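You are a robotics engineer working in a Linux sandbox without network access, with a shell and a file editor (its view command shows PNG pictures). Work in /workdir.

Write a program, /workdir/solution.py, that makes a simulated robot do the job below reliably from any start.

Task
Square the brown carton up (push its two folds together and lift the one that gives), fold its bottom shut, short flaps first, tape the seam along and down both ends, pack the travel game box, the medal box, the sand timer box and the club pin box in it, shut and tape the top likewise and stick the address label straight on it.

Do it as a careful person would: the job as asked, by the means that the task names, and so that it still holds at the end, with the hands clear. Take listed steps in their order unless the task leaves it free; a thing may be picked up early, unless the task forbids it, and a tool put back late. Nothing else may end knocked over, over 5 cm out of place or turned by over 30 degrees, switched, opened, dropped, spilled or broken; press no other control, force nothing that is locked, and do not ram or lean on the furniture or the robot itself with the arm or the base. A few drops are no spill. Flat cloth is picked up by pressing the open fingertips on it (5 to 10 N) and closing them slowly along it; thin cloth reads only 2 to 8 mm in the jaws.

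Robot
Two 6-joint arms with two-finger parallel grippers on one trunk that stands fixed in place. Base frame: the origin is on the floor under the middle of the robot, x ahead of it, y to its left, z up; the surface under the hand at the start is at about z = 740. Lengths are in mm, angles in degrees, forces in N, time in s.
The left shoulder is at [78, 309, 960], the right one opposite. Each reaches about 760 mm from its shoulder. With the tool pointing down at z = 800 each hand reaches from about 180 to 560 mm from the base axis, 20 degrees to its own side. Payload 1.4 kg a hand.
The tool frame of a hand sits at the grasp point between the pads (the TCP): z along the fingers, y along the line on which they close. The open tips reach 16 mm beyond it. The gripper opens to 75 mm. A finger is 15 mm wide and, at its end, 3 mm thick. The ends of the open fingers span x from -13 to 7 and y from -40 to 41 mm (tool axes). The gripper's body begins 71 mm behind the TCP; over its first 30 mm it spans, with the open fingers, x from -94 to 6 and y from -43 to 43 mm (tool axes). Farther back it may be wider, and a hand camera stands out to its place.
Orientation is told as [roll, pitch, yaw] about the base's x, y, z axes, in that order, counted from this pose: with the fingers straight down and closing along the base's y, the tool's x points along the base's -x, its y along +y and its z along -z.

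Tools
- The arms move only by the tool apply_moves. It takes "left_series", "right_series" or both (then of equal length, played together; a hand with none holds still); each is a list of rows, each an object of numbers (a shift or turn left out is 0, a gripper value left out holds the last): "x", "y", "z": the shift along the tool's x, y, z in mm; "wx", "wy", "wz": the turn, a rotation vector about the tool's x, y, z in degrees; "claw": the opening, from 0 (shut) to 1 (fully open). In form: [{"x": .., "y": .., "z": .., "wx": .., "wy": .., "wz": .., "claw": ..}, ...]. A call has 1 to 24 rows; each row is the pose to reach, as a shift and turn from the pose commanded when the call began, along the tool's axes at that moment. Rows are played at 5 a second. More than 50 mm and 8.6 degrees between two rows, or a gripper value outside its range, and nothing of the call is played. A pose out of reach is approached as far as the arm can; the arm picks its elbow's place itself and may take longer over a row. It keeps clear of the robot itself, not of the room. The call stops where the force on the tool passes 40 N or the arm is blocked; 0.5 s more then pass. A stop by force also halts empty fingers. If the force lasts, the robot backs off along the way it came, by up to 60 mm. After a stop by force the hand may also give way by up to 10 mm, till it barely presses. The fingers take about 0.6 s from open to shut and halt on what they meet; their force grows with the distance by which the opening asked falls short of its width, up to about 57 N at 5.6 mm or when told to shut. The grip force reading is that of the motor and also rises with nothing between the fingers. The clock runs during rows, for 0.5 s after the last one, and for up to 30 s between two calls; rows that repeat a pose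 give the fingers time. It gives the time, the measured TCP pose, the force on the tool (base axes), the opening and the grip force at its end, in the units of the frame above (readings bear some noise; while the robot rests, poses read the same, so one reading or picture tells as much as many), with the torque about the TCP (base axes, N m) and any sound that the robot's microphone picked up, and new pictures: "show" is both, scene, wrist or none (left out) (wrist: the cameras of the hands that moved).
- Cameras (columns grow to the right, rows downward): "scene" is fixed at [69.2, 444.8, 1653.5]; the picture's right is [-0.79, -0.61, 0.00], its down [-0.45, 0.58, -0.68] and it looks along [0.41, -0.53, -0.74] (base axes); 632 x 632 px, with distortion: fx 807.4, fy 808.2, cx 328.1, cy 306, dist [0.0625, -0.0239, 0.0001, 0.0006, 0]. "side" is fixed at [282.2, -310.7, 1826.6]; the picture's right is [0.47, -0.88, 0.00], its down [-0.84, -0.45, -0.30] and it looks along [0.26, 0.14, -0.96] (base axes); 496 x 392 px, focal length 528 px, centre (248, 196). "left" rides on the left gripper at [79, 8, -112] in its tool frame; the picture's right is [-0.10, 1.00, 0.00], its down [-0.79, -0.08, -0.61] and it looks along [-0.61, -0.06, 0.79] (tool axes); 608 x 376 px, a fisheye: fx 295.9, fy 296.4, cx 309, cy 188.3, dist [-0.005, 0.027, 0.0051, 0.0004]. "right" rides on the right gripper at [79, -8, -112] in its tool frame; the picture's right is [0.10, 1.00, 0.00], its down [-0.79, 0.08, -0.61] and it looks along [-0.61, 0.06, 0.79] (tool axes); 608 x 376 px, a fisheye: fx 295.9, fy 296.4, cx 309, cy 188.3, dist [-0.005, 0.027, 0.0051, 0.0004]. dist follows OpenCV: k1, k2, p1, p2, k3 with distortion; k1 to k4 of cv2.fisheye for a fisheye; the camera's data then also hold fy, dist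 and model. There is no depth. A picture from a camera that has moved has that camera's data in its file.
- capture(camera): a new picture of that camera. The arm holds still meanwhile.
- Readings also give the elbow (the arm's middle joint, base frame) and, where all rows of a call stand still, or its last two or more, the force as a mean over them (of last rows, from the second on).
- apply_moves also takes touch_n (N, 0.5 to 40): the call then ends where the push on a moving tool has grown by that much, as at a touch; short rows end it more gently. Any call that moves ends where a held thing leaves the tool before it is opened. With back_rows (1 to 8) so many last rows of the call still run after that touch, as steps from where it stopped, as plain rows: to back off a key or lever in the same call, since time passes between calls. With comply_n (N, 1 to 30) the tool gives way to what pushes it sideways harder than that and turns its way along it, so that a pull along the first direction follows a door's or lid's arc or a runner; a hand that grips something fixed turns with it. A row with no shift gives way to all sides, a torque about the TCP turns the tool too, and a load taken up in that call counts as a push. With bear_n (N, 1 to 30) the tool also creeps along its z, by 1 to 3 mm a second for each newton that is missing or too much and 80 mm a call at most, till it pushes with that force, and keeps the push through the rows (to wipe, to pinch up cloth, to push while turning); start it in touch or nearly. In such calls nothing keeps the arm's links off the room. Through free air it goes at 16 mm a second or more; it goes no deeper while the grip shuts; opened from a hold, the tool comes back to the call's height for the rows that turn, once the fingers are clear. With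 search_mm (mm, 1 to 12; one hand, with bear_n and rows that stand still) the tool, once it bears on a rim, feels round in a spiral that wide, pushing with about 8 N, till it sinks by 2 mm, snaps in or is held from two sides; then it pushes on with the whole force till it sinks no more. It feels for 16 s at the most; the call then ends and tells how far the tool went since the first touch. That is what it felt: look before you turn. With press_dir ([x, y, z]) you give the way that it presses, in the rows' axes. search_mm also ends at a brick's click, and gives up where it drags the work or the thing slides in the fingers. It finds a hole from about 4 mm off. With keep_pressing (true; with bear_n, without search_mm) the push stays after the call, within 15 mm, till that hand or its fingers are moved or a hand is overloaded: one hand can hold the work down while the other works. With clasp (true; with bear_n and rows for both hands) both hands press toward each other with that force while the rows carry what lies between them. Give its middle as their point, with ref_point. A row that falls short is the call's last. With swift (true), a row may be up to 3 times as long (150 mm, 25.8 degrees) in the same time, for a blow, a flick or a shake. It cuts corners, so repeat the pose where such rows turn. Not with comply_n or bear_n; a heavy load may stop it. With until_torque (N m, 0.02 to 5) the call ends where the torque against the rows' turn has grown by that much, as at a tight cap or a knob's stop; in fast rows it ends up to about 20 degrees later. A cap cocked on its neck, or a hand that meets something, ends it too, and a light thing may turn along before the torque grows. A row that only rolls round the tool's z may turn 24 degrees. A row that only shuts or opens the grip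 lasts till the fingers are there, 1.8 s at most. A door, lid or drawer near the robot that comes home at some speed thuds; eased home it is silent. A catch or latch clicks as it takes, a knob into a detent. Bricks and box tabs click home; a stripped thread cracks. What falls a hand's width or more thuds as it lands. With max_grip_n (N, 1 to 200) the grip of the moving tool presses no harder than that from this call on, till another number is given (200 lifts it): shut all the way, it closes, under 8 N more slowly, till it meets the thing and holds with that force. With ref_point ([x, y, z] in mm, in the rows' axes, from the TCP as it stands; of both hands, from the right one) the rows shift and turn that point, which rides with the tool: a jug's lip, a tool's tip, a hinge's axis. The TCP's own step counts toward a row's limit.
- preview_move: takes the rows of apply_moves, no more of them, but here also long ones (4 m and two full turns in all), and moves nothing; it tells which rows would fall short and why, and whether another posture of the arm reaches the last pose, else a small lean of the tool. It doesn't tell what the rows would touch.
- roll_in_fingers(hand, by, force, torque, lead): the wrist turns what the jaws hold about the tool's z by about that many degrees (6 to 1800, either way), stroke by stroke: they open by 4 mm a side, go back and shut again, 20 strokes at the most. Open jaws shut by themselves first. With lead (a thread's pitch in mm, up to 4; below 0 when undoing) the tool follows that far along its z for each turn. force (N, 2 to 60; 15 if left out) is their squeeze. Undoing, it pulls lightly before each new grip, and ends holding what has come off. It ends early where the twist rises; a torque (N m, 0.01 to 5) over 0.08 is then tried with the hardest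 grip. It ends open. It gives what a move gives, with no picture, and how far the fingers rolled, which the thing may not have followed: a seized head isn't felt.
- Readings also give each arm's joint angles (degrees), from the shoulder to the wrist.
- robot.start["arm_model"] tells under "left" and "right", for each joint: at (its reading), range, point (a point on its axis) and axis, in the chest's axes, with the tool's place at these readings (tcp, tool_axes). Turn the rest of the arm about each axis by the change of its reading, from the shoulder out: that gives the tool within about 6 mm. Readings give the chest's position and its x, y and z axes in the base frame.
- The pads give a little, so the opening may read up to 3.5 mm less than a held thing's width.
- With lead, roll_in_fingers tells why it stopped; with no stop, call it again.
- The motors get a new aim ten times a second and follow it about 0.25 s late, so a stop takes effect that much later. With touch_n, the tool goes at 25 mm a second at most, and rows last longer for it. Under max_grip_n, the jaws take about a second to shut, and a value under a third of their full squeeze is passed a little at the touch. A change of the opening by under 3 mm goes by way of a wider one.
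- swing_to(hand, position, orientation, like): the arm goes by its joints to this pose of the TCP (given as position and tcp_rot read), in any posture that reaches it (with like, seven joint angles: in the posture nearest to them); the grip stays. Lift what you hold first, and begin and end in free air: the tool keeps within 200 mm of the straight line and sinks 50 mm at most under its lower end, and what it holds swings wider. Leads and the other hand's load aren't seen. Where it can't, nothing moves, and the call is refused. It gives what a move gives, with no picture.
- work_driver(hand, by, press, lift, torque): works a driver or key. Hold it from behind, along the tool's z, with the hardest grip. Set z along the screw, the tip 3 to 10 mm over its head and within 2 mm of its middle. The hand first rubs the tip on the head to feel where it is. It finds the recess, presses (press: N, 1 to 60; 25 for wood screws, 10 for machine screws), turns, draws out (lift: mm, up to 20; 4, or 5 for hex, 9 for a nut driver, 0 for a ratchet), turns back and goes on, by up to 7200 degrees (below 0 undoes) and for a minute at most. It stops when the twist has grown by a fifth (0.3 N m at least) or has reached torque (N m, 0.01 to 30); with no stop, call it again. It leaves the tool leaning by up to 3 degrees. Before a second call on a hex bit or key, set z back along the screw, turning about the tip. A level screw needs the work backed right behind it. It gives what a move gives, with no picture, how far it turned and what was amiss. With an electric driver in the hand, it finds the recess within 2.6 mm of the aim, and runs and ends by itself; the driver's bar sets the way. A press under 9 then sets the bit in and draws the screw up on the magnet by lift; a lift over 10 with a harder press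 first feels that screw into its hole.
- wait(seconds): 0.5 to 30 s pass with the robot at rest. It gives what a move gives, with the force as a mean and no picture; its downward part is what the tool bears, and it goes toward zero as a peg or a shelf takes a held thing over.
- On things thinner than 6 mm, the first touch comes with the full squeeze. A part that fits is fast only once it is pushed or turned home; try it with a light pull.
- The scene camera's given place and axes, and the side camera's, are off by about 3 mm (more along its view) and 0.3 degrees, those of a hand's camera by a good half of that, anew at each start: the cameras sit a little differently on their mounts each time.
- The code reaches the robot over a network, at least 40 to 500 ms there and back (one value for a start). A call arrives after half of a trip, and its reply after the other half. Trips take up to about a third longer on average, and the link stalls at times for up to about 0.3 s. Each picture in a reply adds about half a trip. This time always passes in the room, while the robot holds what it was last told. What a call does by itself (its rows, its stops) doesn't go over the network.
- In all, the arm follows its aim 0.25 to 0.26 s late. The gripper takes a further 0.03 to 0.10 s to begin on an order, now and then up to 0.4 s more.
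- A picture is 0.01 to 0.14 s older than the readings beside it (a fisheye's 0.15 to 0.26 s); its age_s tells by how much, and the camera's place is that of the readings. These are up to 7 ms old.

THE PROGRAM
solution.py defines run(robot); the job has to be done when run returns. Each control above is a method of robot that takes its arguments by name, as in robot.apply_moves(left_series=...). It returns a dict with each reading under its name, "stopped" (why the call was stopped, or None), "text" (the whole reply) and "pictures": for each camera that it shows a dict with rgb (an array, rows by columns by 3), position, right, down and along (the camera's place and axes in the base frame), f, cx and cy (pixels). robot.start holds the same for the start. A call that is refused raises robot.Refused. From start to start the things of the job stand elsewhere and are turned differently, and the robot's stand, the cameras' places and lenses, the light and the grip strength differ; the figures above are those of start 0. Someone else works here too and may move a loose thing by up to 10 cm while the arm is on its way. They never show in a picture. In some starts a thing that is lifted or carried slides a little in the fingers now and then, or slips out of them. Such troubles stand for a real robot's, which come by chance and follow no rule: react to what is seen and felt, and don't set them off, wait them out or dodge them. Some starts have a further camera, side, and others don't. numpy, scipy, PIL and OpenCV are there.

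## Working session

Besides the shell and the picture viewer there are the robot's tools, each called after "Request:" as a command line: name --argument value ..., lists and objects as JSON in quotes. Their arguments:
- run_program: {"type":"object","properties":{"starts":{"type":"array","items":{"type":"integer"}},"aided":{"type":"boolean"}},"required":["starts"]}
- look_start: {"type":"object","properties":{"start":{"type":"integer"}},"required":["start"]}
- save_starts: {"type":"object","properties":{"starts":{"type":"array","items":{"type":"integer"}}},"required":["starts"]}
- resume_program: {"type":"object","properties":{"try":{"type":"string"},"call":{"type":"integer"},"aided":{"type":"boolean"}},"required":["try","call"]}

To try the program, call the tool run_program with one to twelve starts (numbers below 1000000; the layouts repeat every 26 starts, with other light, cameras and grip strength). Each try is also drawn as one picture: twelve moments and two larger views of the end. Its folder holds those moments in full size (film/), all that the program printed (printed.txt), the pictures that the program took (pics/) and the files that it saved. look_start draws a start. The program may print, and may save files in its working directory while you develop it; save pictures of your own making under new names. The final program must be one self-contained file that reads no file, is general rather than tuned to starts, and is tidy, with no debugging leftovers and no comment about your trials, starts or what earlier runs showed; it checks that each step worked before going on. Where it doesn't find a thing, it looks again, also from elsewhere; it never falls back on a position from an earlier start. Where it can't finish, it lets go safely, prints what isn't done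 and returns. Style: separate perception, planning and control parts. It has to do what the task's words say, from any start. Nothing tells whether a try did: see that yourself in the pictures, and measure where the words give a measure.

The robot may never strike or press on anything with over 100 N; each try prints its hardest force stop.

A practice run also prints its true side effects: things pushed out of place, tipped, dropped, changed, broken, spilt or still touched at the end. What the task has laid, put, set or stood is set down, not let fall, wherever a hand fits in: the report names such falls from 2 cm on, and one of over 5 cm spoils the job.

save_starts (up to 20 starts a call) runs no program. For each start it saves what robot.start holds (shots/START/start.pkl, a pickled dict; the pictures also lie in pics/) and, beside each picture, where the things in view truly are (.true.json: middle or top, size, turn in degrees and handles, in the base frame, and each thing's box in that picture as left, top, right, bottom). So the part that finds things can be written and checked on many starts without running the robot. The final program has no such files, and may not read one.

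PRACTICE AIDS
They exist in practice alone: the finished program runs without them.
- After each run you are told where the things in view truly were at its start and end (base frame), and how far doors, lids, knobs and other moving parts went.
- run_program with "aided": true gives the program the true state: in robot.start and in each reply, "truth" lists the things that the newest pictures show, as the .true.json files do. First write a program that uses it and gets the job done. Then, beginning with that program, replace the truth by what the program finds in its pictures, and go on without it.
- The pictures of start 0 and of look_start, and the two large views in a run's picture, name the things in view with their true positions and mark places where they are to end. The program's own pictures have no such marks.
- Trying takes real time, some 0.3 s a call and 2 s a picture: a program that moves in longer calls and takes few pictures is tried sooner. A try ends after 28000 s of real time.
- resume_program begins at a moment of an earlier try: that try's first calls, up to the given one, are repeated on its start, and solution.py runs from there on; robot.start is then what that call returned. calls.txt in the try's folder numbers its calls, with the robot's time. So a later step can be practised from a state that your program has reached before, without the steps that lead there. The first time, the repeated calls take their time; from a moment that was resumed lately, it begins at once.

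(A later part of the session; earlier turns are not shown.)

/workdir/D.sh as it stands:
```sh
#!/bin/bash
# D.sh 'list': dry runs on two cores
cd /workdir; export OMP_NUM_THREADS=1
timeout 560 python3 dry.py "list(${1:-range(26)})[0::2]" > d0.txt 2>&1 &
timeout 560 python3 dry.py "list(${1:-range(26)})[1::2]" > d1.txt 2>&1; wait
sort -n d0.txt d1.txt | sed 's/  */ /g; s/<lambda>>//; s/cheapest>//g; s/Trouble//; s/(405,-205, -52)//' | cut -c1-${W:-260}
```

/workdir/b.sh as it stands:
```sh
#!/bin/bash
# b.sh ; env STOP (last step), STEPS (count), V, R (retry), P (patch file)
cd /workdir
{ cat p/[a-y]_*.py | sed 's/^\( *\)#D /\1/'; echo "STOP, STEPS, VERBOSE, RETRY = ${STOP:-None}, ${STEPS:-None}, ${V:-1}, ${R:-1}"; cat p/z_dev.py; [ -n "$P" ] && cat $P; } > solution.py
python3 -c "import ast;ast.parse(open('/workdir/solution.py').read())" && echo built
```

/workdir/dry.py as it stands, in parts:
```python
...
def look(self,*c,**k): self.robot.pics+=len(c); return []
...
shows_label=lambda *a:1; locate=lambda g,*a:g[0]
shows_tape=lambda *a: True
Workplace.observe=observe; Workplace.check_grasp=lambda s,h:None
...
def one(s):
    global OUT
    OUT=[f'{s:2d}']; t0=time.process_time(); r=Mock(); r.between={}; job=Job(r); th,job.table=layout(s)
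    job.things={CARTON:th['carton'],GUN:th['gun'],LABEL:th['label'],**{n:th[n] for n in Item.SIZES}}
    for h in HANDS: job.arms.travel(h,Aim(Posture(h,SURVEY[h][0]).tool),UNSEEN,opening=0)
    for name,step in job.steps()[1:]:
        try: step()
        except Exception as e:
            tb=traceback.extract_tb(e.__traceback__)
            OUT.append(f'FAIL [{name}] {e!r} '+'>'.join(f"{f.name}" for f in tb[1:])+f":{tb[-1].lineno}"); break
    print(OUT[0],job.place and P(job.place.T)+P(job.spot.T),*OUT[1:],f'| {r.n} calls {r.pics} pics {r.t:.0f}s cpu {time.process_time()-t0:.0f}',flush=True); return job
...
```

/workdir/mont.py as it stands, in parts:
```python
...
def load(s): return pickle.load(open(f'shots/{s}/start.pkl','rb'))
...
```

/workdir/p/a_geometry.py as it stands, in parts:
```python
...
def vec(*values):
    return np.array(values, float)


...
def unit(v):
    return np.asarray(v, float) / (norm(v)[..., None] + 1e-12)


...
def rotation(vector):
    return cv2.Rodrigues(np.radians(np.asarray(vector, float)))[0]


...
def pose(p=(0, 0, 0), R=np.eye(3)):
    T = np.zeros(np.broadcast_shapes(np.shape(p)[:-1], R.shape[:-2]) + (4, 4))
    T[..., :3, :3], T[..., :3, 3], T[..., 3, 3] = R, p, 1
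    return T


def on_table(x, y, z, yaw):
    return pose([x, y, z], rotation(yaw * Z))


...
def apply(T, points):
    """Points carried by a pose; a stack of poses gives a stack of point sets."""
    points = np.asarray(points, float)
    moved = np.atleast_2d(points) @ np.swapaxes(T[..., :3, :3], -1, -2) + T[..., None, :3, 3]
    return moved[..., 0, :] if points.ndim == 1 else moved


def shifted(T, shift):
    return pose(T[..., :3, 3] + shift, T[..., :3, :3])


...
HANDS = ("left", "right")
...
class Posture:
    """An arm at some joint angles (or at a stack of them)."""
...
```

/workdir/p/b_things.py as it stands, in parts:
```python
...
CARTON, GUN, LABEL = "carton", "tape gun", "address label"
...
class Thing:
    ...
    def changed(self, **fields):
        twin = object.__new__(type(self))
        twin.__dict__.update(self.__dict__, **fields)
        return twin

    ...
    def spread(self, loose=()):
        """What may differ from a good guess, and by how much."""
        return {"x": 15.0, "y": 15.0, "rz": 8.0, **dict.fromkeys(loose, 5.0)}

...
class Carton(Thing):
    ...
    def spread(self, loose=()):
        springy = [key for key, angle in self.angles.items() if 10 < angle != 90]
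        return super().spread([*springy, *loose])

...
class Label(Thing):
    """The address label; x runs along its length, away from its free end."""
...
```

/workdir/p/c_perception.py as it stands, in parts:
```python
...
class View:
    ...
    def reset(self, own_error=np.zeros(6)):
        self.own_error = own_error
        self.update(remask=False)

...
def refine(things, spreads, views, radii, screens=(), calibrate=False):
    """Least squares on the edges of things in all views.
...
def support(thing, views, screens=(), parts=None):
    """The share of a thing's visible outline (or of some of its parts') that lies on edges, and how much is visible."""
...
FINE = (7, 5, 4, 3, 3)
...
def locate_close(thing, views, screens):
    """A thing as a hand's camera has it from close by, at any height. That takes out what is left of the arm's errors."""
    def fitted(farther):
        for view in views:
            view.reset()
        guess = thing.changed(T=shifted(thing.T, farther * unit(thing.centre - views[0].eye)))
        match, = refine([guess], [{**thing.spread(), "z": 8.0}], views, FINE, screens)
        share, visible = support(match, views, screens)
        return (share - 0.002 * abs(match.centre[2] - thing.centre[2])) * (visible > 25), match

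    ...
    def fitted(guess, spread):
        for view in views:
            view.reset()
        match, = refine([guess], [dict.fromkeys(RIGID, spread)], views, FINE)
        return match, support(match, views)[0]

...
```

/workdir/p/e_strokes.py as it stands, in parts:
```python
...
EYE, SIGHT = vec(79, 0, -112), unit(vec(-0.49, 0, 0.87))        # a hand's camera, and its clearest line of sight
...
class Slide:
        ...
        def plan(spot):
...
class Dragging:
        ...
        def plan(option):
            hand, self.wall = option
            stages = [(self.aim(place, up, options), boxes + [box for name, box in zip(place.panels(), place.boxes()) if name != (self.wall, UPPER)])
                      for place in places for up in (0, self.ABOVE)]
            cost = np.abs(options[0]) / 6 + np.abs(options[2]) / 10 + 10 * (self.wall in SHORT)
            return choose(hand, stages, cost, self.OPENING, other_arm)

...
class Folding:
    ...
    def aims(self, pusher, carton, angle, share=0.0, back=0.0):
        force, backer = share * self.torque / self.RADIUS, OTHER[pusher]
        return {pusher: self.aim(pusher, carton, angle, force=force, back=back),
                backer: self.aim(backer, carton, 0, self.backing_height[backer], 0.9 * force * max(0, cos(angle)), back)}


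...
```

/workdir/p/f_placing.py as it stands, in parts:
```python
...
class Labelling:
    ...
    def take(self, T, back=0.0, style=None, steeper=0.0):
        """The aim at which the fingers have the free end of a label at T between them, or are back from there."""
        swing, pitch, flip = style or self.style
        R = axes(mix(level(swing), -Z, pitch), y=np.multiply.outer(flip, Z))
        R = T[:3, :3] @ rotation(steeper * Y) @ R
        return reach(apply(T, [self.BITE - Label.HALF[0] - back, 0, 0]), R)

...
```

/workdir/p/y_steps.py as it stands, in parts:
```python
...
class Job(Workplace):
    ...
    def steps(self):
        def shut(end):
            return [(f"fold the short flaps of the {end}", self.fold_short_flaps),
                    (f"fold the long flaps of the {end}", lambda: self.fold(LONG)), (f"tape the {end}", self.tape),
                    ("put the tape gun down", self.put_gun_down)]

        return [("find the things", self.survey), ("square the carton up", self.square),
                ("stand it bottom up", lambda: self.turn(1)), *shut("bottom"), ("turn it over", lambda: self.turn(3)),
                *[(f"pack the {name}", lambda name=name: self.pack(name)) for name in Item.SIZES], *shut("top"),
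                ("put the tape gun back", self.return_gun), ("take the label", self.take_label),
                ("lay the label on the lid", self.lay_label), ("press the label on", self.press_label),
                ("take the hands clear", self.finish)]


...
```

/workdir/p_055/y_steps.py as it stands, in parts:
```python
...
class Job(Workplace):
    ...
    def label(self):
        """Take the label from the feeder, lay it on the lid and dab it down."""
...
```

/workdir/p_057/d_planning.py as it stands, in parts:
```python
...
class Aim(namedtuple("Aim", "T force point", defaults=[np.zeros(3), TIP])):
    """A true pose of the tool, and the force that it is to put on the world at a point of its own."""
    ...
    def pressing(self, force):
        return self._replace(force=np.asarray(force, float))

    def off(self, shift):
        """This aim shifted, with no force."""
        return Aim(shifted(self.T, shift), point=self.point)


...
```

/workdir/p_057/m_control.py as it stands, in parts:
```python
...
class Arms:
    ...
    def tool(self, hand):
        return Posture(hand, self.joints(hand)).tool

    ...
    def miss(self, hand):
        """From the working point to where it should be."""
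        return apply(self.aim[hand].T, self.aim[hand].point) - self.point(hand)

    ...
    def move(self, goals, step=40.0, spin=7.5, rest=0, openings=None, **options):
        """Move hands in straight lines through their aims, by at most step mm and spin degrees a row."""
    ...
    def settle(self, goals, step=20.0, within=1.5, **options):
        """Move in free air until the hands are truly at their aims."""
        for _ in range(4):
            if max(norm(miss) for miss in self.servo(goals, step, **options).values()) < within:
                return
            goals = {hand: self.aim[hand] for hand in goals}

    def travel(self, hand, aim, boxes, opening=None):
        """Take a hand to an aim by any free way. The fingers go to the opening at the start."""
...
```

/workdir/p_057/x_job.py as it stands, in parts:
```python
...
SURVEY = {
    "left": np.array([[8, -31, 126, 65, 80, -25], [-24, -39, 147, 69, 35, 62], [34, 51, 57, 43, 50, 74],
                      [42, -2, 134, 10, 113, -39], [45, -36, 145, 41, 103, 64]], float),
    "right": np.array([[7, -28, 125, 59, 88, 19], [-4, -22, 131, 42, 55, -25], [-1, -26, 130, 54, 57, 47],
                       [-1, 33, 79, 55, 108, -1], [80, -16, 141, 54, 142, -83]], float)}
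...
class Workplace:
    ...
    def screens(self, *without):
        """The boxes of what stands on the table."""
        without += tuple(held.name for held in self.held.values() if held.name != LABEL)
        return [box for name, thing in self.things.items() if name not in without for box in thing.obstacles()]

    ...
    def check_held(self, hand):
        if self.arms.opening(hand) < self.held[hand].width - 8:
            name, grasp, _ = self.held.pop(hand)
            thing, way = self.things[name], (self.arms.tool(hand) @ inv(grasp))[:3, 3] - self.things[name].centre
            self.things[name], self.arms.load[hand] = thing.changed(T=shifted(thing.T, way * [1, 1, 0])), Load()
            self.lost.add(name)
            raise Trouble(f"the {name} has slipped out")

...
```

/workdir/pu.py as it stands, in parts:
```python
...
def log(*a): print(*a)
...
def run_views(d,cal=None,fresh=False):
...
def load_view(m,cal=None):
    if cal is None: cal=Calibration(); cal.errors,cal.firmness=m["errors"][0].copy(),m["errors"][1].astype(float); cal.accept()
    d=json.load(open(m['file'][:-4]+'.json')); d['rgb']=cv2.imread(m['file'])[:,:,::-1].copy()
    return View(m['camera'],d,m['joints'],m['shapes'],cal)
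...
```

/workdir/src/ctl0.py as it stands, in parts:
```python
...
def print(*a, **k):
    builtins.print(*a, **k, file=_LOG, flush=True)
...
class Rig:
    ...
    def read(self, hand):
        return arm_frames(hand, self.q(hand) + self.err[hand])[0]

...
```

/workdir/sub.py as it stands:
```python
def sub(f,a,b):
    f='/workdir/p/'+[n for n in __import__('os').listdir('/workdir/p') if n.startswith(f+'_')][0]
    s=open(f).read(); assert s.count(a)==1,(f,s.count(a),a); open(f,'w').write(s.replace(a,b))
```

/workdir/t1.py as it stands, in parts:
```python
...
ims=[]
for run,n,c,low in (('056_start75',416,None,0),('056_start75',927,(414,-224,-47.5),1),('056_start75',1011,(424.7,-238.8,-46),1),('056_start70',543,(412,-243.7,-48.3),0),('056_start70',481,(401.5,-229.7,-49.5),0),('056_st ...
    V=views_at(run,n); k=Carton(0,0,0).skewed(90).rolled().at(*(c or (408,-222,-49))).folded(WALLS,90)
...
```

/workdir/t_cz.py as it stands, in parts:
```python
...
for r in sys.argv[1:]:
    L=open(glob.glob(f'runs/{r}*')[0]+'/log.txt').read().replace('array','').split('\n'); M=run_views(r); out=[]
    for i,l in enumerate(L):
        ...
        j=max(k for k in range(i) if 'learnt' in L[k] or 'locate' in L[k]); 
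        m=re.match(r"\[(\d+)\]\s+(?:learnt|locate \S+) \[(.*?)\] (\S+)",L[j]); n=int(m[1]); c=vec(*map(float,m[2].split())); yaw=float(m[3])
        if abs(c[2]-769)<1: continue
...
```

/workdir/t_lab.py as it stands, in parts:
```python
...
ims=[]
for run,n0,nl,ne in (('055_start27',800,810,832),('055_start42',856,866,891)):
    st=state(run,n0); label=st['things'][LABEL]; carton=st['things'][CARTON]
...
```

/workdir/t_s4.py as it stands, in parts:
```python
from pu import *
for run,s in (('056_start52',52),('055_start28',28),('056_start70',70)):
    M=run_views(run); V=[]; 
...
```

```bash
cd /workdir; for r in runs/05[567]_*; do echo -n "${r:5} "; grep -h "put miss" $r/log.txt | python3 -c "
import sys,re
print(*[round(float(re.findall(r'-?\d+\.?\d*',l.split('miss')[1])[2])) for l in sys.stdin])"; done; grep -n "== 1[789]" -A12 runs/057_start86/log.txt | grep -E "learnt|==" | cut -c1-120; cat > t_cz2.py <<'E'
from pu import *
import re
for r in ('055_start27','055_start42','056_start62','056_start70','056_start75','057_start86'):
    L=open(glob.glob(f'runs/{r}*')[0]+'/log.txt').read().replace('array','').split('\n'); M=run_views(r)
    i=[k for k,l in enumerate(L) if 'take the label' in l]
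    if not i: continue
    j=[k for k in range(i[0],len(L)) if 'learnt' in L[k] and ' 81' in L[k]][0]
    m=re.match(r"\[(\d+)\]\s+(?:learnt|locate \S+) \[(.*?)\] (\S+)",L[j]); n=int(m[1]); c=vec(*map(float,m[2].split())); yaw=float(m[3])
    mm=[x for x in M if x['n']<=n and x['camera']=='left'][-1]; later=[x for x in M if x['n']>n]
    if later: mm=dict(mm,errors=later[0]['errors'])
    v=load_view(mm); it=Label(on_table(*c,yaw)); f=locate_close(it,[v],[])
    print(r,n,mm['n'],c,support(it,[v]),support(f,[v]),f.centre-c)
E
OMP_NUM_THREADS=1 timeout 200 python3 t_cz2.py
```

```text
055_start27 2 3 -2 -2 1 0 6 -1 3 6 -3 1
055_start28 3 -2 -1
055_start32 11 10 0
055_start42 4 1 1 -3 1 2 2 8 3 2 5 -2 -1
056_start52 
056_start62 1 0 0 -3 0 -1 3 -1 8 7 4 4 0 5
056_start70 -1 4 2 0 -1 0 0 -1 2 -1 9 -3 2 0 6 -2 -2
056_start75 5 5 2 0 0 1 4 -1 6 5 5 3 0 1 -4 0 1
057_start78 -9 0 1 0 -8
057_start84 -2 8 3 3 8 1 6 8 10 1
057_start86 0 -2 -1 2 3 3 7 0 4 3 2 -2
057_start99 
549:[881] == 17 take the label t=1270
552-[886]    learnt [613.3 101.6 816.3] -3.9 0.85 []
555:[893] == 18 lay the label on the lid t=1287
558-[899]    learnt [ 401.4 -219.3  794. ] -47.7 0.77 []
560:[906] == 19 press the label on t=1307
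563-[919]    learnt [ 401.8 -217.7  794. ] -47.0 0.94 []
567-[921] == 20 take the hands clear t=1338
056_start62 1106 1105 [625.2 -25.9 815.6] (np.float64(1.0), np.int64(44)) (np.float64(0.9318181818181818), np.int64(44)) [-4.4  4.   1.3]
056_start70 1138 1137 [551.7  13.5 816. ] (np.float64(0.9512195121951219), np.int64(41)) (np.float64(0.926829268292683), np.int64(41)) [ 4.2  0.6 -0.5]
056_start75 1048 1047 [621.4 222.2 815.8] (np.float64(0.96), np.int64(50)) (np.float64(1.0), np.int64(51)) [-10.4   7.8   1.2]
057_start86 886 885 [613.3 101.6 816.3] (np.float64(0.8958333333333334), np.int64(48)) (np.float64(1.0), np.int64(46)) [-8.1  0.5  0.2]
```

```bash
cd /workdir; cat > ed4.py <<'E'
from sub import sub
sub('c','''    def fitted(farther):
        for view in views:
            view.reset()
        guess = thing.changed(T=shifted(thing.T, farther * unit(thing.centre - views[0].eye)))
        match, = refine([guess], [{**thing.spread(), "z": 8.0}], views, FINE, screens)
''','''    def fitted(shift):
        for view in views:
            view.reset()
        match, = refine([thing.changed(T=shifted(thing.T, shift))], [{**thing.spread(), "z": 8.0}], views, FINE, screens)
''')
sub('c','''    share, match = max(map(fitted, (0, -10, 10, -20, 20)), key=lambda pair: pair[0])
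''','''    shifts = [0 * Z, *np.outer((-20, -10, 10, 20), unit(thing.centre - views[0].eye)), *np.outer((-12, -6, 6, 12), Z)]
    share, match = max(map(fitted, shifts), key=lambda pair: pair[0])
''')
sub('x','''    def pick(self, name, hand, grasp, width, seize=None):''','''    def seen_by(self, hand, name):
        """The pose of a thing as a hand close to it has it. The gun's height does not show from there."""
        thing = self.things[name]
        return thing.T if name == GUN else locate_close(thing, self.arms.look(hand), self.screens(name)).T

    def pick(self, name, hand, grasp, width, seize=None):''')
sub('x','''        aim = Aim(self.things[name].T @ seize)
''','''        aim = Aim(self.seen_by(hand, name) @ seize)
''')
sub('x','''        arms.move({hand: aims[-1].pressing(-(2.5 + arms.load[hand].weight) * Z)}, step=10, rest=1)
        self.check_held(hand)
        #D log("   put miss", arms.miss(hand))
''','''        for _ in range(3):                                      # on down, until it rests on something
            arms.move({hand: aims[-1].pressing(-(2.5 + arms.load[hand].weight) * Z)}, step=10, rest=1)
            #D log("   put miss", arms.miss(hand))
            if arms.miss(hand)[2] < 3:
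                break
            aims[-1] = aims[-1].off(-min(8, arms.miss(hand)[2]) * Z)
        self.check_held(hand)
''')
sub('y','''        label = self.things[LABEL]
        arms.settle({"left": plan.take(label.T, 28)})
        arms.move({"left": plan.take(label.T)}, step=8, rest=2)
''','''        label = self.things[LABEL]
        rise = (self.seen_by("left", LABEL) - label.T)[2, 3]
        arms.settle({"left": plan.take(label.T, 28).off(rise * Z)})
        arms.move({"left": plan.take(label.T).off(rise * Z)}, step=8, rest=2)
''')
E
python3 ed4.py; sed -i 's/^    print(r,n,mm.*/    print(r,[(locate_close(it.changed(T=shifted(it.T,d*Z)),[v],[]).centre-c).round() for d in (0,-14,-9,-4,4,9,14)])/' t_cz2.py; OMP_NUM_THREADS=1 timeout 200 python3 t_cz2.py | sed 's/array//g'; grep -n "def off" -A4 p/d_planning.py
```

```text
056_start62 [([-3.,  3.,  1.]), ([ 2., -3., -1.]), ([ 2., -3., -2.]), ([ 1., -3., -2.]), ([-17.,  12.,   9.]), ([ 2., -3., -2.]), ([-14.,   9.,   7.])]
056_start70 [([ 4.,  1., -0.]), ([ 4.,  1., -1.]), ([14.,  3.,  1.]), ([-8., -3., -1.]), ([ 4.,  1., -1.]), ([14.,  3.,  1.]), ([-4., -2.,  1.])]
056_start75 [([-10.,   8.,   1.]), ([-7.,  4., -1.]), ([-7.,  4., -1.]), ([ 3., -2., -0.]), ([-7.,  4., -1.]), ([-17.,  20.,   8.]), ([ 3., -2., -0.])]
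057_start86 [([-8.,  1.,  0.]), ([-6., -0., -1.]), ([-6., -0., -1.]), ([-3., -2., -2.]), ([-6., -0., -1.]), ([-6., -0., -1.]), ([19., -1.,  1.])]
16:    def off(self, shift):
17-        """This aim shifted, with no force."""
18-        return Aim(shifted(self.T, shift), point=self.point)
19-
20-
```

```bash
cd /workdir; cat > ed4.py <<'E'
from sub import sub
sub('y','''        rise = (self.seen_by("left", LABEL) - label.T)[2, 3]
''','''        error, sight = self.seen_by("left", LABEL)[:3, 3] - label.centre, unit(label.centre - apply(arms.tool("left"), EYE))
        rise = (error - sight * (error @ sight))[2]          # seen from the side, its distance is unsure
''')
s=open('dry.py').read()
s=s.replace("shows_tape=lambda *a: True","shows_tape=lambda *a: True; locate_close=lambda t,*a:t")
s=s.replace("    for h in HANDS: job.arms.travel(h,Aim(Posture(h,SURVEY","""    if os.environ.get('PERT'):
        g=np.random.default_rng(s+100*int(os.environ['PERT'])); common=g.normal(0,6,3)*[1,1,0]; job.table=job.table._replace(edge=job.table.edge+5*g.integers(-2,3))
        job.things={n:t.changed(T=shifted(t.T,common+g.normal(0,2,3)*[1,1,0])@pose(R=rotation(g.normal(0,1)*Z))) for n,t in job.things.items()}
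    for h in HANDS: job.arms.travel(h,Aim(Posture(h,SURVEY""")
open('dry.py','w').write(s)
E
python3 ed4.py; R=8 ./b.sh; PERT=1 W=200 ./D.sh | awk '{ if ($0 ~ /FAIL/) print; else n++ } END {print n, "ok"}'
```

```text
built
26 ok
```

```bash
cd /workdir; rm -rf p_058; cp -r p p_058; R=8 ./b.sh
```

```text
built
```

Request:
run_program --starts '[104,110,125,119]' --aided true

```text
start 104: the program ran to its end; ended at 1594 s after 1080 calls; force stops 1, the hardest at 40 N; side effects: none; picture: runs/058_start104/film.png
truly, at the start (base frame, mm): brown carton middle [536.0, -223.0, 742.0], turned -92.0 degrees; travel game box middle [557.0, 184.0, 757.0], turned -33.0 degrees; brown carton inside top [491.0, -222.0, 818.0], turned -92.0 degrees; medal box middle [729.0, -43.0, 753.0], turned 168.0 degrees; sand timer box middle [401.0, 115.0, 757.0], turned 119.0 degrees; club pin box middle [562.0, 51.0, 752.0], turned 130.0 degrees; address label middle [676.0, 70.0, 815.0], turned -90.0 degrees; brown carton left bottom flap middle [452.0, -186.0, 748.0], turned to 0.0 degrees (shut 90.0, open 0.0); brown carton front bottom flap middle [447.0, -221.0, 742.0], turned to 0.0 degrees (shut 90.0, open 0.0); brown carton left wall middle [537.0, -188.0, 748.0], turned to 2.0 degrees (shut 90.0, open 0.0); brown carton back bottom flap middle [442.0, -370.0, 751.0], turned to 0.0 degrees (shut 90.0, open 0.0); brown carton right bottom flap middle [445.0, -406.0, 744.0], turned to -0.0 degrees (shut 90.0, open 0.0); brown carton left top flap middle [622.0, -191.0, 748.0], turned to 0.0 degrees (shut 90.0, open 0.0); brown carton back wall middle [531.0, -373.0, 751.0], turned to 178.0 degrees (shut 90.0, open 0.0); brown carton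 front top flap middle [624.0, -226.0, 742.0], turned to 0.0 degrees (shut 90.0, open 0.0); brown carton right wall middle [530.0, -408.0, 744.0], turned to 2.0 degrees (shut 90.0, open 0.0)
truly, at the end (base frame, mm): brown carton middle [482.0, -168.0, 792.0], turned -48.0 degrees; travel game box middle [452.0, -206.0, 764.0], turned 132.0 degrees; medal box middle [457.0, -194.0, 794.0], turned -44.0 degrees; sand timer box middle [400.0, -240.0, 764.0], turned -47.0 degrees; club pin box middle [406.0, -243.0, 793.0], turned -48.0 degrees; address label middle [397.0, -251.0, 846.0], turned -138.0 degrees; brown carton back top flap middle [399.0, -249.0, 843.0], turned to 90.0 degrees (shut 90.0, open 0.0); brown carton back wall middle [371.0, -274.0, 792.0], turned to 91.7 degrees (shut 90.0, open 0.0); brown carton left top flap middle [378.0, -166.0, 836.0], turned to 95.1 degrees (shut 90.0, open 0.0); brown carton right top flap middle [475.0, -276.0, 839.0], turned to 89.9 degrees (shut 90.0, open 0.0); brown carton front top flap middle [454.0, -194.0, 843.0], turned to 90.2 degrees (shut 90.0, open 0.0); brown carton left wall middle [351.0, -138.0, 792.0], turned to 88.3 degrees (shut 90.0, open 0.0); brown carton back bottom flap middle [399.0, -249.0, 742.0], turned to 90.0 degrees (shut 90.0, open 0.0); brown carton right wall middle [502.0, -304.0, 792.0], turned to 88.3 degrees (shut 90.0, open 0.0); brown carton left bottom flap middle [378.0, -166.0, 745.0], turned to 89.7 degrees (shut 90.0, open 0.0); brown carton right bottom flap middle [475.0, -276.0, 745.0], turned to 89.7 degrees (shut 90.0, open 0.0)
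truly, parts that move: brown carton left bottom flap turns from 90 (shut) to 0 (open) degrees: 0 at the start, 0 to 164 on the way, 89.7 at the end; brown carton front bottom flap turns from 90 (shut) to 0 (open) degrees: 0 at the start, -1.8 to 90.5 on the way, 90 at the end; brown carton left wall turns from 90 (shut) to 0 (open) degrees: 2 at the start, 2 to 135 on the way, 88.3 at the end; brown carton back bottom flap turns from 90 (shut) to 0 (open) degrees: 0 at the start, -1.8 to 90.5 on the way, 90 at the end; brown carton right bottom flap turns from 90 (shut) to 0 (open) degrees: -0 at the start, -0 to 163.6 on the way, 89.7 at the end; brown carton left top flap turns from 90 (shut) to 0 (open) degrees: 0 at the start, 0 to 160.5 on the way, 95.1 at the end; brown carton back wall turns from 90 (shut) to 0 (open) degrees: 178 at the start, 45 to 178 on the way, 91.7 at the end; brown carton front top flap turns from 90 (shut) to 0 (open) degrees: 0 at the start, -1.8 to 90.3 on the way, 90.2 at the end
all done 1080 1593.8

start 110: the program ran to its end; ended at 1469 s after 764 calls; force stops 1, the hardest at 42 N; side effects: none; picture: runs/058_start110/film.png
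truly, at the start (base frame, mm): brown carton middle [459.0, -178.0, 742.0], turned -101.0 degrees; travel game box middle [531.0, 16.0, 757.0], turned -95.0 degrees; brown carton inside top [416.0, -170.0, 818.0], turned -101.0 degrees; medal box middle [450.0, 52.0, 753.0], turned -78.0 degrees; sand timer box middle [372.0, 162.0, 757.0], turned 75.0 degrees; club pin box middle [537.0, 144.0, 752.0], turned 99.0 degrees; address label middle [625.0, 115.0, 815.0], turned -74.0 degrees; brown carton left bottom flap middle [383.0, -128.0, 748.0], turned to 0.0 degrees (shut 90.0, open 0.0); brown carton front bottom flap middle [372.0, -162.0, 742.0], turned to 0.0 degrees (shut 90.0, open 0.0); brown carton left wall middle [466.0, -144.0, 748.0], turned to 2.0 degrees (shut 90.0, open 0.0); brown carton back bottom flap middle [344.0, -309.0, 751.0], turned to 0.0 degrees (shut 90.0, open 0.0); brown carton right bottom flap middle [341.0, -344.0, 744.0], turned to -0.0 degrees (shut 90.0, open 0.0); brown carton back wall middle [431.0, -326.0, 751.0], turned to 178.0 degrees (shut 90.0, open 0.0); brown carton left top flap middle [549.0, -160.0, 748.0], turned to 0.0 degrees (shut 90.0, open 0.0); brown carton front top flap middle [547.0, -195.0, 742.0], turned to 0.0 degrees (shut 90.0, open 0.0); brown carton right wall middle [425.0, -360.0, 744.0], turned to 2.0 degrees (shut 90.0, open 0.0)
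truly, at the end (base frame, mm): brown carton middle [455.0, -170.0, 792.0], turned -48.0 degrees; travel game box middle [422.0, -210.0, 764.0], turned 132.0 degrees; brown carton inside top [399.0, -221.0, 748.0], turned -48.0 degrees; medal box middle [416.0, -211.0, 794.0], turned 133.0 degrees; sand timer box middle [357.0, 20.0, 757.0], turned -17.0 degrees; club pin box middle [537.0, 144.0, 752.0], turned 99.0 degrees; address label middle [625.0, 115.0, 815.0], turned -74.0 degrees; brown carton left wall middle [326.0, -141.0, 792.0], turned to 87.4 degrees (shut 90.0, open 0.0); brown carton left bottom flap middle [352.0, -168.0, 745.0], turned to 89.8 degrees (shut 90.0, open 0.0); brown carton left top flap middle [326.0, -141.0, 877.0], turned to 0.1 degrees (shut 90.0, open 0.0); brown carton front bottom flap middle [427.0, -195.0, 742.0], turned to 90.1 degrees (shut 90.0, open 0.0); brown carton front top flap middle [455.0, -170.0, 881.0], turned to 0.0 degrees (shut 90.0, open 0.0); brown carton back bottom flap middle [374.0, -252.0, 742.0], turned to 90.0 degrees (shut 90.0, open 0.0); brown carton back wall middle [346.0, -278.0, 792.0], turned to 92.6 degrees (shut 90.0, open 0.0); brown carton right bottom flap middle [449.0, -279.0, 745.0], turned to 89.8 degrees (shut 90.0, open 0.0); brown carton back top flap middle [346.0, -278.0, 881.0], turned to 0.1 degrees (shut 90.0, open 0.0)
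truly, parts that move: brown carton left bottom flap turns from 90 (shut) to 0 (open) degrees: 0 at the start, 0 to 163.8 on the way, 89.8 at the end; brown carton front bottom flap turns from 90 (shut) to 0 (open) degrees: 0 at the start, -1 to 90.5 on the way, 90.1 at the end; brown carton left wall turns from 90 (shut) to 0 (open) degrees: 2 at the start, 2 to 135 on the way, 87.4 at the end; brown carton back bottom flap turns from 90 (shut) to 0 (open) degrees: 0 at the start, -0.3 to 90.6 on the way, 90 at the end; brown carton right bottom flap turns from 90 (shut) to 0 (open) degrees: -0 at the start, -0 to 163.1 on the way, 89.8 at the end; brown carton back wall turns from 90 (shut) to 0 (open) degrees: 178 at the start, 45 to 178 on the way, 92.6 at the end; brown carton left top flap turns from 90 (shut) to 0 (open) degrees: 0 at the start, 0 to 0.2 on the way, 0.1 at the end; brown carton front top flap turns from 90 (shut) to 0 (open) degrees: 0 at the start, -0.4 to 2.4 on the way, 0 at the end
FAILED pack the sand timer box

start 125: the program ran to its end; ended at 1490 s after 1026 calls; force stops 0; side effects: prize carton front top is still touched; picture: runs/058_start125/film.png
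truly, at the start (base frame, mm): brown carton middle [413.0, -236.0, 742.0], turned -83.0 degrees; travel game box middle [451.0, 80.0, 757.0], turned -75.0 degrees; brown carton inside top [369.0, -241.0, 818.0], turned -83.0 degrees; medal box middle [383.0, -56.0, 753.0], turned -71.0 degrees; sand timer box middle [330.0, 70.0, 757.0], turned -37.0 degrees; club pin box middle [302.0, -48.0, 752.0], turned -82.0 degrees; address label middle [565.0, -61.0, 815.0], turned -112.0 degrees; brown carton left bottom flap middle [325.0, -211.0, 748.0], turned to 0.0 degrees (shut 90.0, open 0.0); brown carton front bottom flap middle [325.0, -247.0, 742.0], turned to 0.0 degrees (shut 90.0, open 0.0); brown carton left wall middle [409.0, -202.0, 748.0], turned to 2.0 degrees (shut 90.0, open 0.0); brown carton back bottom flap middle [342.0, -395.0, 751.0], turned to 0.0 degrees (shut 90.0, open 0.0); brown carton left top flap middle [494.0, -192.0, 748.0], turned to 0.0 degrees (shut 90.0, open 0.0); brown carton back wall middle [430.0, -385.0, 751.0], turned to 178.0 degrees (shut 90.0, open 0.0); brown carton front top flap middle [501.0, -226.0, 742.0], turned to 0.0 degrees (shut 90.0, open 0.0); brown carton back top flap middle [518.0, -375.0, 751.0], turned to 0.0 degrees (shut 90.0, open 0.0); label feeder middle [597.0, -74.0, 777.0], turned -112.0 degrees
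truly, at the end (base frame, mm): brown carton middle [456.0, -188.0, 792.0], turned -55.0 degrees; travel game box middle [431.0, -232.0, 764.0], turned 128.0 degrees; medal box middle [469.0, -271.0, 794.0], turned 128.0 degrees; club pin box middle [415.0, -319.0, 759.0], turned 127.0 degrees; address label middle [565.0, -61.0, 815.0], turned -112.0 degrees; brown carton front top flap middle [454.0, -188.0, 881.0], turned to 2.3 degrees (shut 90.0, open 0.0); brown carton back top flap middle [334.0, -280.0, 881.0], turned to 1.4 degrees (shut 90.0, open 0.0); brown carton back wall middle [333.0, -280.0, 792.0], turned to 92.4 degrees (shut 90.0, open 0.0); brown carton left top flap middle [353.0, -172.0, 837.0], turned to 92.8 degrees (shut 90.0, open 0.0); brown carton right top flap middle [442.0, -304.0, 867.0], turned to 44.2 degrees (shut 90.0, open 0.0); brown carton back bottom flap middle [364.0, -258.0, 742.0], turned to 90.0 degrees (shut 90.0, open 0.0); brown carton front bottom flap middle [424.0, -209.0, 742.0], turned to 90.0 degrees (shut 90.0, open 0.0); brown carton left wall middle [330.0, -142.0, 792.0], turned to 87.6 degrees (shut 90.0, open 0.0); brown carton right wall middle [458.0, -326.0, 792.0], turned to 87.6 degrees (shut 90.0, open 0.0); brown carton right bottom flap middle [435.0, -295.0, 745.0], turned to 89.7 degrees (shut 90.0, open 0.0); label feeder middle [597.0, -74.0, 777.0], turned -112.0 degrees
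truly, parts that move: brown carton left bottom flap turns from 90 (shut) to 0 (open) degrees: 0 at the start, 0 to 162.3 on the way, 89.7 at the end; brown carton front bottom flap turns from 90 (shut) to 0 (open) degrees: 0 at the start, -1.6 to 90.5 on the way, 90 at the end; brown carton left wall turns from 90 (shut) to 0 (open) degrees: 2 at the start, 2 to 135 on the way, 87.6 at the end; brown carton back bottom flap turns from 90 (shut) to 0 (open) degrees: 0 at the start, 0 to 90.7 on the way, 90 at the end; brown carton left top flap turns from 90 (shut) to 0 (open) degrees: 0 at the start, -0.5 to 164 on the way, 92.8 at the end; brown carton back wall turns from 90 (shut) to 0 (open) degrees: 178 at the start, 45 to 178 on the way, 92.4 at the end; brown carton front top flap turns from 90 (shut) to 0 (open) degrees: 0 at the start, -1 to 5.8 on the way, 2.3 at the end; brown carton back top flap turns from 90 (shut) to 0 (open) degrees: 0 at the start, -1.5 to 2.8 on the way, 1.4 at the end
FAILED fold the long flaps of the top

start 119: the program ran to its end; ended at 822 s after 416 calls; force stops 0; side effects: none; picture: runs/058_start119/film.png
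truly, at the start (base frame, mm): brown carton middle [472.0, -214.0, 742.0], turned -86.0 degrees; travel game box middle [585.0, -20.0, 757.0], turned 167.0 degrees; brown carton inside top [428.0, -217.0, 818.0], turned -86.0 degrees; medal box middle [698.0, -82.0, 753.0], turned -157.0 degrees; sand timer box middle [432.0, -21.0, 757.0], turned 49.0 degrees; club pin box middle [422.0, 196.0, 752.0], turned 91.0 degrees; address label middle [635.0, 153.0, 815.0], turned -80.0 degrees; brown carton left bottom flap middle [385.0, -184.0, 748.0], turned to 0.0 degrees (shut 90.0, open 0.0); brown carton front bottom flap middle [384.0, -220.0, 742.0], turned to 0.0 degrees (shut 90.0, open 0.0); brown carton left wall middle [470.0, -179.0, 748.0], turned to 2.0 degrees (shut 90.0, open 0.0); brown carton back bottom flap middle [394.0, -369.0, 751.0], turned to 0.0 degrees (shut 90.0, open 0.0); brown carton right bottom flap middle [400.0, -404.0, 744.0], turned to -0.0 degrees (shut 90.0, open 0.0); brown carton back wall middle [482.0, -363.0, 751.0], turned to 178.0 degrees (shut 90.0, open 0.0); brown carton left top flap middle [555.0, -173.0, 748.0], turned to 0.0 degrees (shut 90.0, open 0.0); brown carton front top flap middle [561.0, -208.0, 742.0], turned to 0.0 degrees (shut 90.0, open 0.0); brown carton right wall middle [485.0, -399.0, 744.0], turned to 2.0 degrees (shut 90.0, open 0.0)
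truly, at the end (base frame, mm): brown carton middle [534.0, -365.0, 866.0], turned -117.0 degrees; travel game box middle [555.0, 343.0, 757.0], turned 145.0 degrees; brown carton inside top [603.0, -400.0, 911.0], turned -117.0 degrees; medal box middle [517.0, 213.0, 753.0], turned -120.0 degrees; sand timer box middle [378.0, 102.0, 757.0], turned 90.0 degrees; club pin box middle [422.0, 196.0, 752.0], turned 91.0 degrees; address label middle [635.0, 153.0, 815.0], turned -80.0 degrees; brown carton front bottom flap middle [534.0, -365.0, 955.0], turned to -0.8 degrees (shut 90.0, open 0.0); brown carton left bottom flap middle [636.0, -334.0, 909.0], turned to 95.8 degrees (shut 90.0, open 0.0); brown carton left wall middle [653.0, -300.0, 866.0], turned to 89.8 degrees (shut 90.0, open 0.0); brown carton front top flap middle [535.0, -366.0, 778.0], turned to 1.3 degrees (shut 90.0, open 0.0); brown carton right bottom flap middle [570.0, -466.0, 910.0], turned to 95.2 degrees (shut 90.0, open 0.0); brown carton left top flap middle [653.0, -300.0, 782.0], turned to -0.0 degrees (shut 90.0, open 0.0); brown carton right wall middle [553.0, -500.0, 866.0], turned to 89.8 degrees (shut 90.0, open 0.0); brown carton back bottom flap middle [672.0, -435.0, 955.0], turned to -0.2 degrees (shut 90.0, open 0.0); brown carton right top flap middle [552.0, -500.0, 782.0], turned to 0.0 degrees (shut 90.0, open 0.0)
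truly, parts that move: brown carton left bottom flap turns from 90 (shut) to 0 (open) degrees: 0 at the start, 0 to 162 on the way, 95.8 at the end; brown carton front bottom flap turns from 90 (shut) to 0 (open) degrees: 0 at the start, -2.8 to 0.1 on the way, -0.8 at the end; brown carton left wall turns from 90 (shut) to 0 (open) degrees: 2 at the start, 2 to 135 on the way, 89.8 at the end; brown carton back bottom flap turns from 90 (shut) to 0 (open) degrees: 0 at the start, -0.2 to 0 on the way, -0.2 at the end; brown carton right bottom flap turns from 90 (shut) to 0 (open) degrees: -0 at the start, -0 to 161.7 on the way, 95.2 at the end; brown carton back wall turns from 90 (shut) to 0 (open) degrees: 178 at the start, 45 to 178 on the way, 90.2 at the end; brown carton left top flap turns from 90 (shut) to 0 (open) degrees: 0 at the start, 0 to 0 on the way, -0 at the end; brown carton front top flap turns from 90 (shut) to 0 (open) degrees: 0 at the start, 0 to 1.3 on the way, 1.3 at the end
FAILED fold the long flaps of the bottom
```

```bash
cd /workdir; for s in 104 110 125 119; do echo "#### $s"; grep -E "^\[[0-9]+\] (==|TROUBLE|FAILED|TEXT)" runs/058_start$s/log.txt | grep -v "heard" | sed 's/attempt:[0-9]* > //; s/<lambda>:[0-9]* > //' | cut -c1-210; done
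```

```text
#### 104
[0] == 0 find the things t=0
[26] == 1 square the carton up t=48
[104] TEXT ['stopped in row 6 (left hand): the force on the tool passed its limit at 40 N (the readings are from after the stop); the commanded pose is now the measured one']
[104] TROUBLE square:2586 > through:2570 > move:2148 > play:2106 > send:2129 stopped in row 6 (left hand): the force on the tool passed its limit at 40 N (the readings are from after the stop); the commanded po
[166] TROUBLE square:2590 the left fingers have slid over the fold
[220] == 2 stand it bottom up t=379
[242] == 3 fold the short flaps of the bottom t=409
[293] TEXT ['stopped in row 2 (right hand): the held thing left the tool; the commanded pose is now the measured one']
[294] TEXT ['stopped in row 2 (right hand): the held thing left the tool; the commanded pose is now the measured one']
[315] TEXT ['stopped in row 2 (right hand): the held thing left the tool; the commanded pose is now the measured one']
[328] == 4 fold the long flaps of the bottom t=531
[338] TEXT ['left hand out of reach, approached as far as the arm can: row 15 (row 15: the arm would meet the other arm; short by 3.0 mm and 1.0 degrees)']
[339] TEXT ['left hand out of reach, approached as far as the arm can: row 1 (row 1: the arm would meet the other arm; short by 4.0 mm and 0.0 degrees)']
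[340] TEXT ['left hand out of reach, approached as far as the arm can: row 1 (row 1: the arm would meet the other arm; short by 24.0 mm and 0.0 degrees)']
[351] TROUBLE fold:2657 > bring:2549 > draw:2541 > drag:2523 > approach:2374 the carton has moved
[421] == 5 tape the bottom t=668
[517] == 6 put the tape gun down t=802
[529] == 7 turn it over t=825
[584] == 8 pack the travel game box t=895
[653] == 9 pack the medal box t=991
[705] == 10 pack the sand timer box t=1055
[756] == 11 pack the club pin box t=1119
[806] == 12 fold the short flaps of the top t=1180
[866] TEXT ['stopped in row 2 (right hand): the held thing left the tool; the commanded pose is now the measured one']
[896] == 13 fold the long flaps of the top t=1312
[939] == 14 tape the top t=1373
[1006] == 15 put the tape gun down t=1474
[1017] == 16 put the tape gun back t=1493
[1037] == 17 take the label t=1516
[1052] == 18 lay the label on the lid t=1539
[1063] == 19 press the label on t=1554
[1078] == 20 take the hands clear t=1585
#### 110
[0] == 0 find the things t=0
[26] == 1 square the carton up t=58
[55] TROUBLE square:2556 > lay_out:2497 > clear:2472 > shift:2456 > carry:2452 > pick:2392 the fingers do not get round the medal box
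[115] == 2 stand it bottom up t=256
[135] == 3 fold the short flaps of the bottom t=292
[196] TEXT ['stopped in row 2 (right hand): the held thing left the tool; the commanded pose is now the measured one']
[198] TEXT ['stopped in row 2 (right hand): the held thing left the tool; the commanded pose is now the measured one']
[230] TROUBLE fold_short_flaps:2721 a short flap does not stay down
[262] == 4 fold the long flaps of the bottom t=534
[324] == 5 tape the bottom t=655
[416] == 6 put the tape gun down t=819
[425] == 7 turn it over t=842
[483] == 8 pack the travel game box t=945
[548] == 9 pack the medal box t=1064
[600] == 10 pack the sand timer box t=1148
[641] TEXT ['stopped in row 5 (right hand): the force on the tool passed its limit at 42 N (the readings are from after the stop); the commanded pose is now the measured one']
[641] TROUBLE pack:2848 > carry:2453 > put:2439 > move:2148 > play:2106 > send:2129 stopped in row 5 (right hand): the force on the tool passed its limit at 42 N (the readings are from after the stop); the comm
[669] TROUBLE pack:2848 > carry:2452 > pick:2385 > approach:2374 the sand timer box has moved
[680] TEXT ["left hand out of reach, approached as far as the arm can: row 12 (row 12: the arm would meet the robot's body; short by 9.0 mm and 6.0 degrees)"]
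[680] TROUBLE pack:2846 > shift:2456 > carry:2452 > pick:2385 > approach:2372 > place_hands:2364 > _spy_travel:3025 > travel:2186 > play:2106 > send:2129 a row was out of reach
[720] TROUBLE pack:2848 > carry:2452 > pick:2392 the fingers do not get round the sand timer box
[741] TROUBLE pack:2848 > carry:2452 > pick:2392 the fingers do not get round the sand timer box
[764] FAILED pack:2848 > carry:2452 > pick:2392 Trouble('the fingers do not get round the sand timer box')
#### 125
[0] == 0 find the things t=0
[26] == 1 square the carton up t=48
[162] == 2 stand it bottom up t=273
[184] == 3 fold the short flaps of the bottom t=305
[253] TEXT ['stopped in row 2 (right hand): the held thing left the tool; the commanded pose is now the measured one']
[256] TEXT ['stopped in row 2 (right hand): the held thing left the tool; the commanded pose is now the measured one']
[269] TROUBLE fold_short_flaps:2721 a short flap does not stay down
[319] TEXT ['stopped in row 2 (right hand): the held thing left the tool; the commanded pose is now the measured one']
[332] TROUBLE fold_short_flaps:2721 a short flap does not stay down
[360] TROUBLE fold_short_flaps:2714 > fold:2670 a flap does not stay folded
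[374] == 4 fold the long flaps of the bottom t=590
[435] == 5 tape the bottom t=682
[476] TROUBLE tape:2758 > pick:2385 > approach:2374 the tape gun has moved
[556] == 6 put the tape gun down t=840
[565] == 7 turn it over t=860
[620] == 8 pack the travel game box t=933
[688] == 9 pack the medal box t=1026
[740] == 10 pack the sand timer box t=1091
[790] == 11 pack the club pin box t=1155
[799] TROUBLE pack:2846 > shift:2456 > carry:2452 > pick:2397 the club pin box is not between the fingers
[811] TROUBLE pack:2846 > shift:2456 > carry:2452 > pick:2385 > approach:2374 the club pin box has moved
[870] == 12 fold the short flaps of the top t=1259
[923] TROUBLE fold_short_flaps:2721 a short flap does not stay down
[934] TEXT ["left hand out of reach, approached as far as the arm can: row 12 (row 12: the arm would meet the robot's body; short by 5.0 mm and 5.0 degrees)"]
[935] TEXT ["left hand out of reach, approached as far as the arm can: row 1 (row 1: the arm would meet the robot's body; short by 6.0 mm and 7.0 degrees)"]
[935] TROUBLE fold_short_flaps:2714 > fold:2663 > approach:2372 > place_hands:2364 > _spy_travel:3025 > travel:2190 > move:2148 > play:2106 > send:2129 a row was out of reach
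[948] TEXT ["left hand out of reach, approached as far as the arm can: row 14 (row 14: the arm would meet the robot's body; short by 11.0 mm and 2.0 degrees)"]
[949] TEXT ["left hand out of reach, approached as far as the arm can: row 1 (row 1: the arm would meet the robot's body; short by 12.0 mm and 2.0 degrees)"]
[968] TEXT ["left hand out of reach, approached as far as the arm can: row 16 (row 16: the arm would meet the robot's body; short by 4.0 mm and 0.0 degrees)"]
[969] TEXT ["left hand out of reach, approached as far as the arm can: row 1 (row 1: the arm would meet the robot's body; short by 14.0 mm and 1.0 degrees)"]
[999] == 13 fold the long flaps of the top t=1458
[1026] TEXT ['stopped in row 1 (left hand): the arm was blocked; the commanded pose is now the measured one']
[1026] TROUBLE fold:2665 > push_flap:2683 > servo:2158 > move:2148 > play:2106 > send:2129 stopped in row 1 (left hand): the arm was blocked; the commanded pose is now the measured one
[1026] FAILED attempt:2949 AssertionError()
#### 119
[0] == 0 find the things t=0
[26] == 1 square the carton up t=50
[35] TROUBLE square:2556 > lay_out:2497 > clear:2472 > shift:2456 > carry:2453 > put:2432 > place_hands:2364 > _spy_travel:3025 > travel:2186 > play:2106 > send:2129 stopped in row 24 (left hand): the held thin
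[136] == 2 stand it bottom up t=271
[156] == 3 fold the short flaps of the bottom t=302
[219] TEXT ['stopped in row 2 (right hand): the held thing left the tool; the commanded pose is now the measured one']
[220] TEXT ['stopped in row 2 (right hand): the held thing left the tool; the commanded pose is now the measured one']
[241] TEXT ['stopped in row 2 (right hand): the held thing left the tool; the commanded pose is now the measured one']
[242] TEXT ['stopped in row 2 (right hand): the held thing left the tool; the commanded pose is now the measured one']
[254] == 4 fold the long flaps of the bottom t=442
[263] TEXT ['the left forearm leant on something, up to 7 N']
[264] TEXT ['the left forearm leant on something, up to 5 N']
[265] TEXT ['left hand out of reach, approached as far as the arm can: row 1 (row 1: the arm would meet the other arm; short by 4.0 mm and 0.0 degrees)', 'the left forearm leant on something, up to 8 N']
[266] TEXT ['the left forearm leant on something, up to 7 N']
[275] TROUBLE fold:2663 > approach:2373 > observe:2304 the carton is not where it was
[304] TROUBLE fold:2663 > approach:2373 > observe:2304 the carton is not where it was
[332] TROUBLE fold:2663 > approach:2373 > observe:2304 the carton is not where it was
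[360] TROUBLE fold:2663 > approach:2373 > observe:2304 the carton is not where it was
[388] TROUBLE fold:2663 > approach:2373 > observe:2304 the carton is not where it was
[416] FAILED fold:2663 > approach:2373 > observe:2304 Trouble('the carton is not where it was')
```

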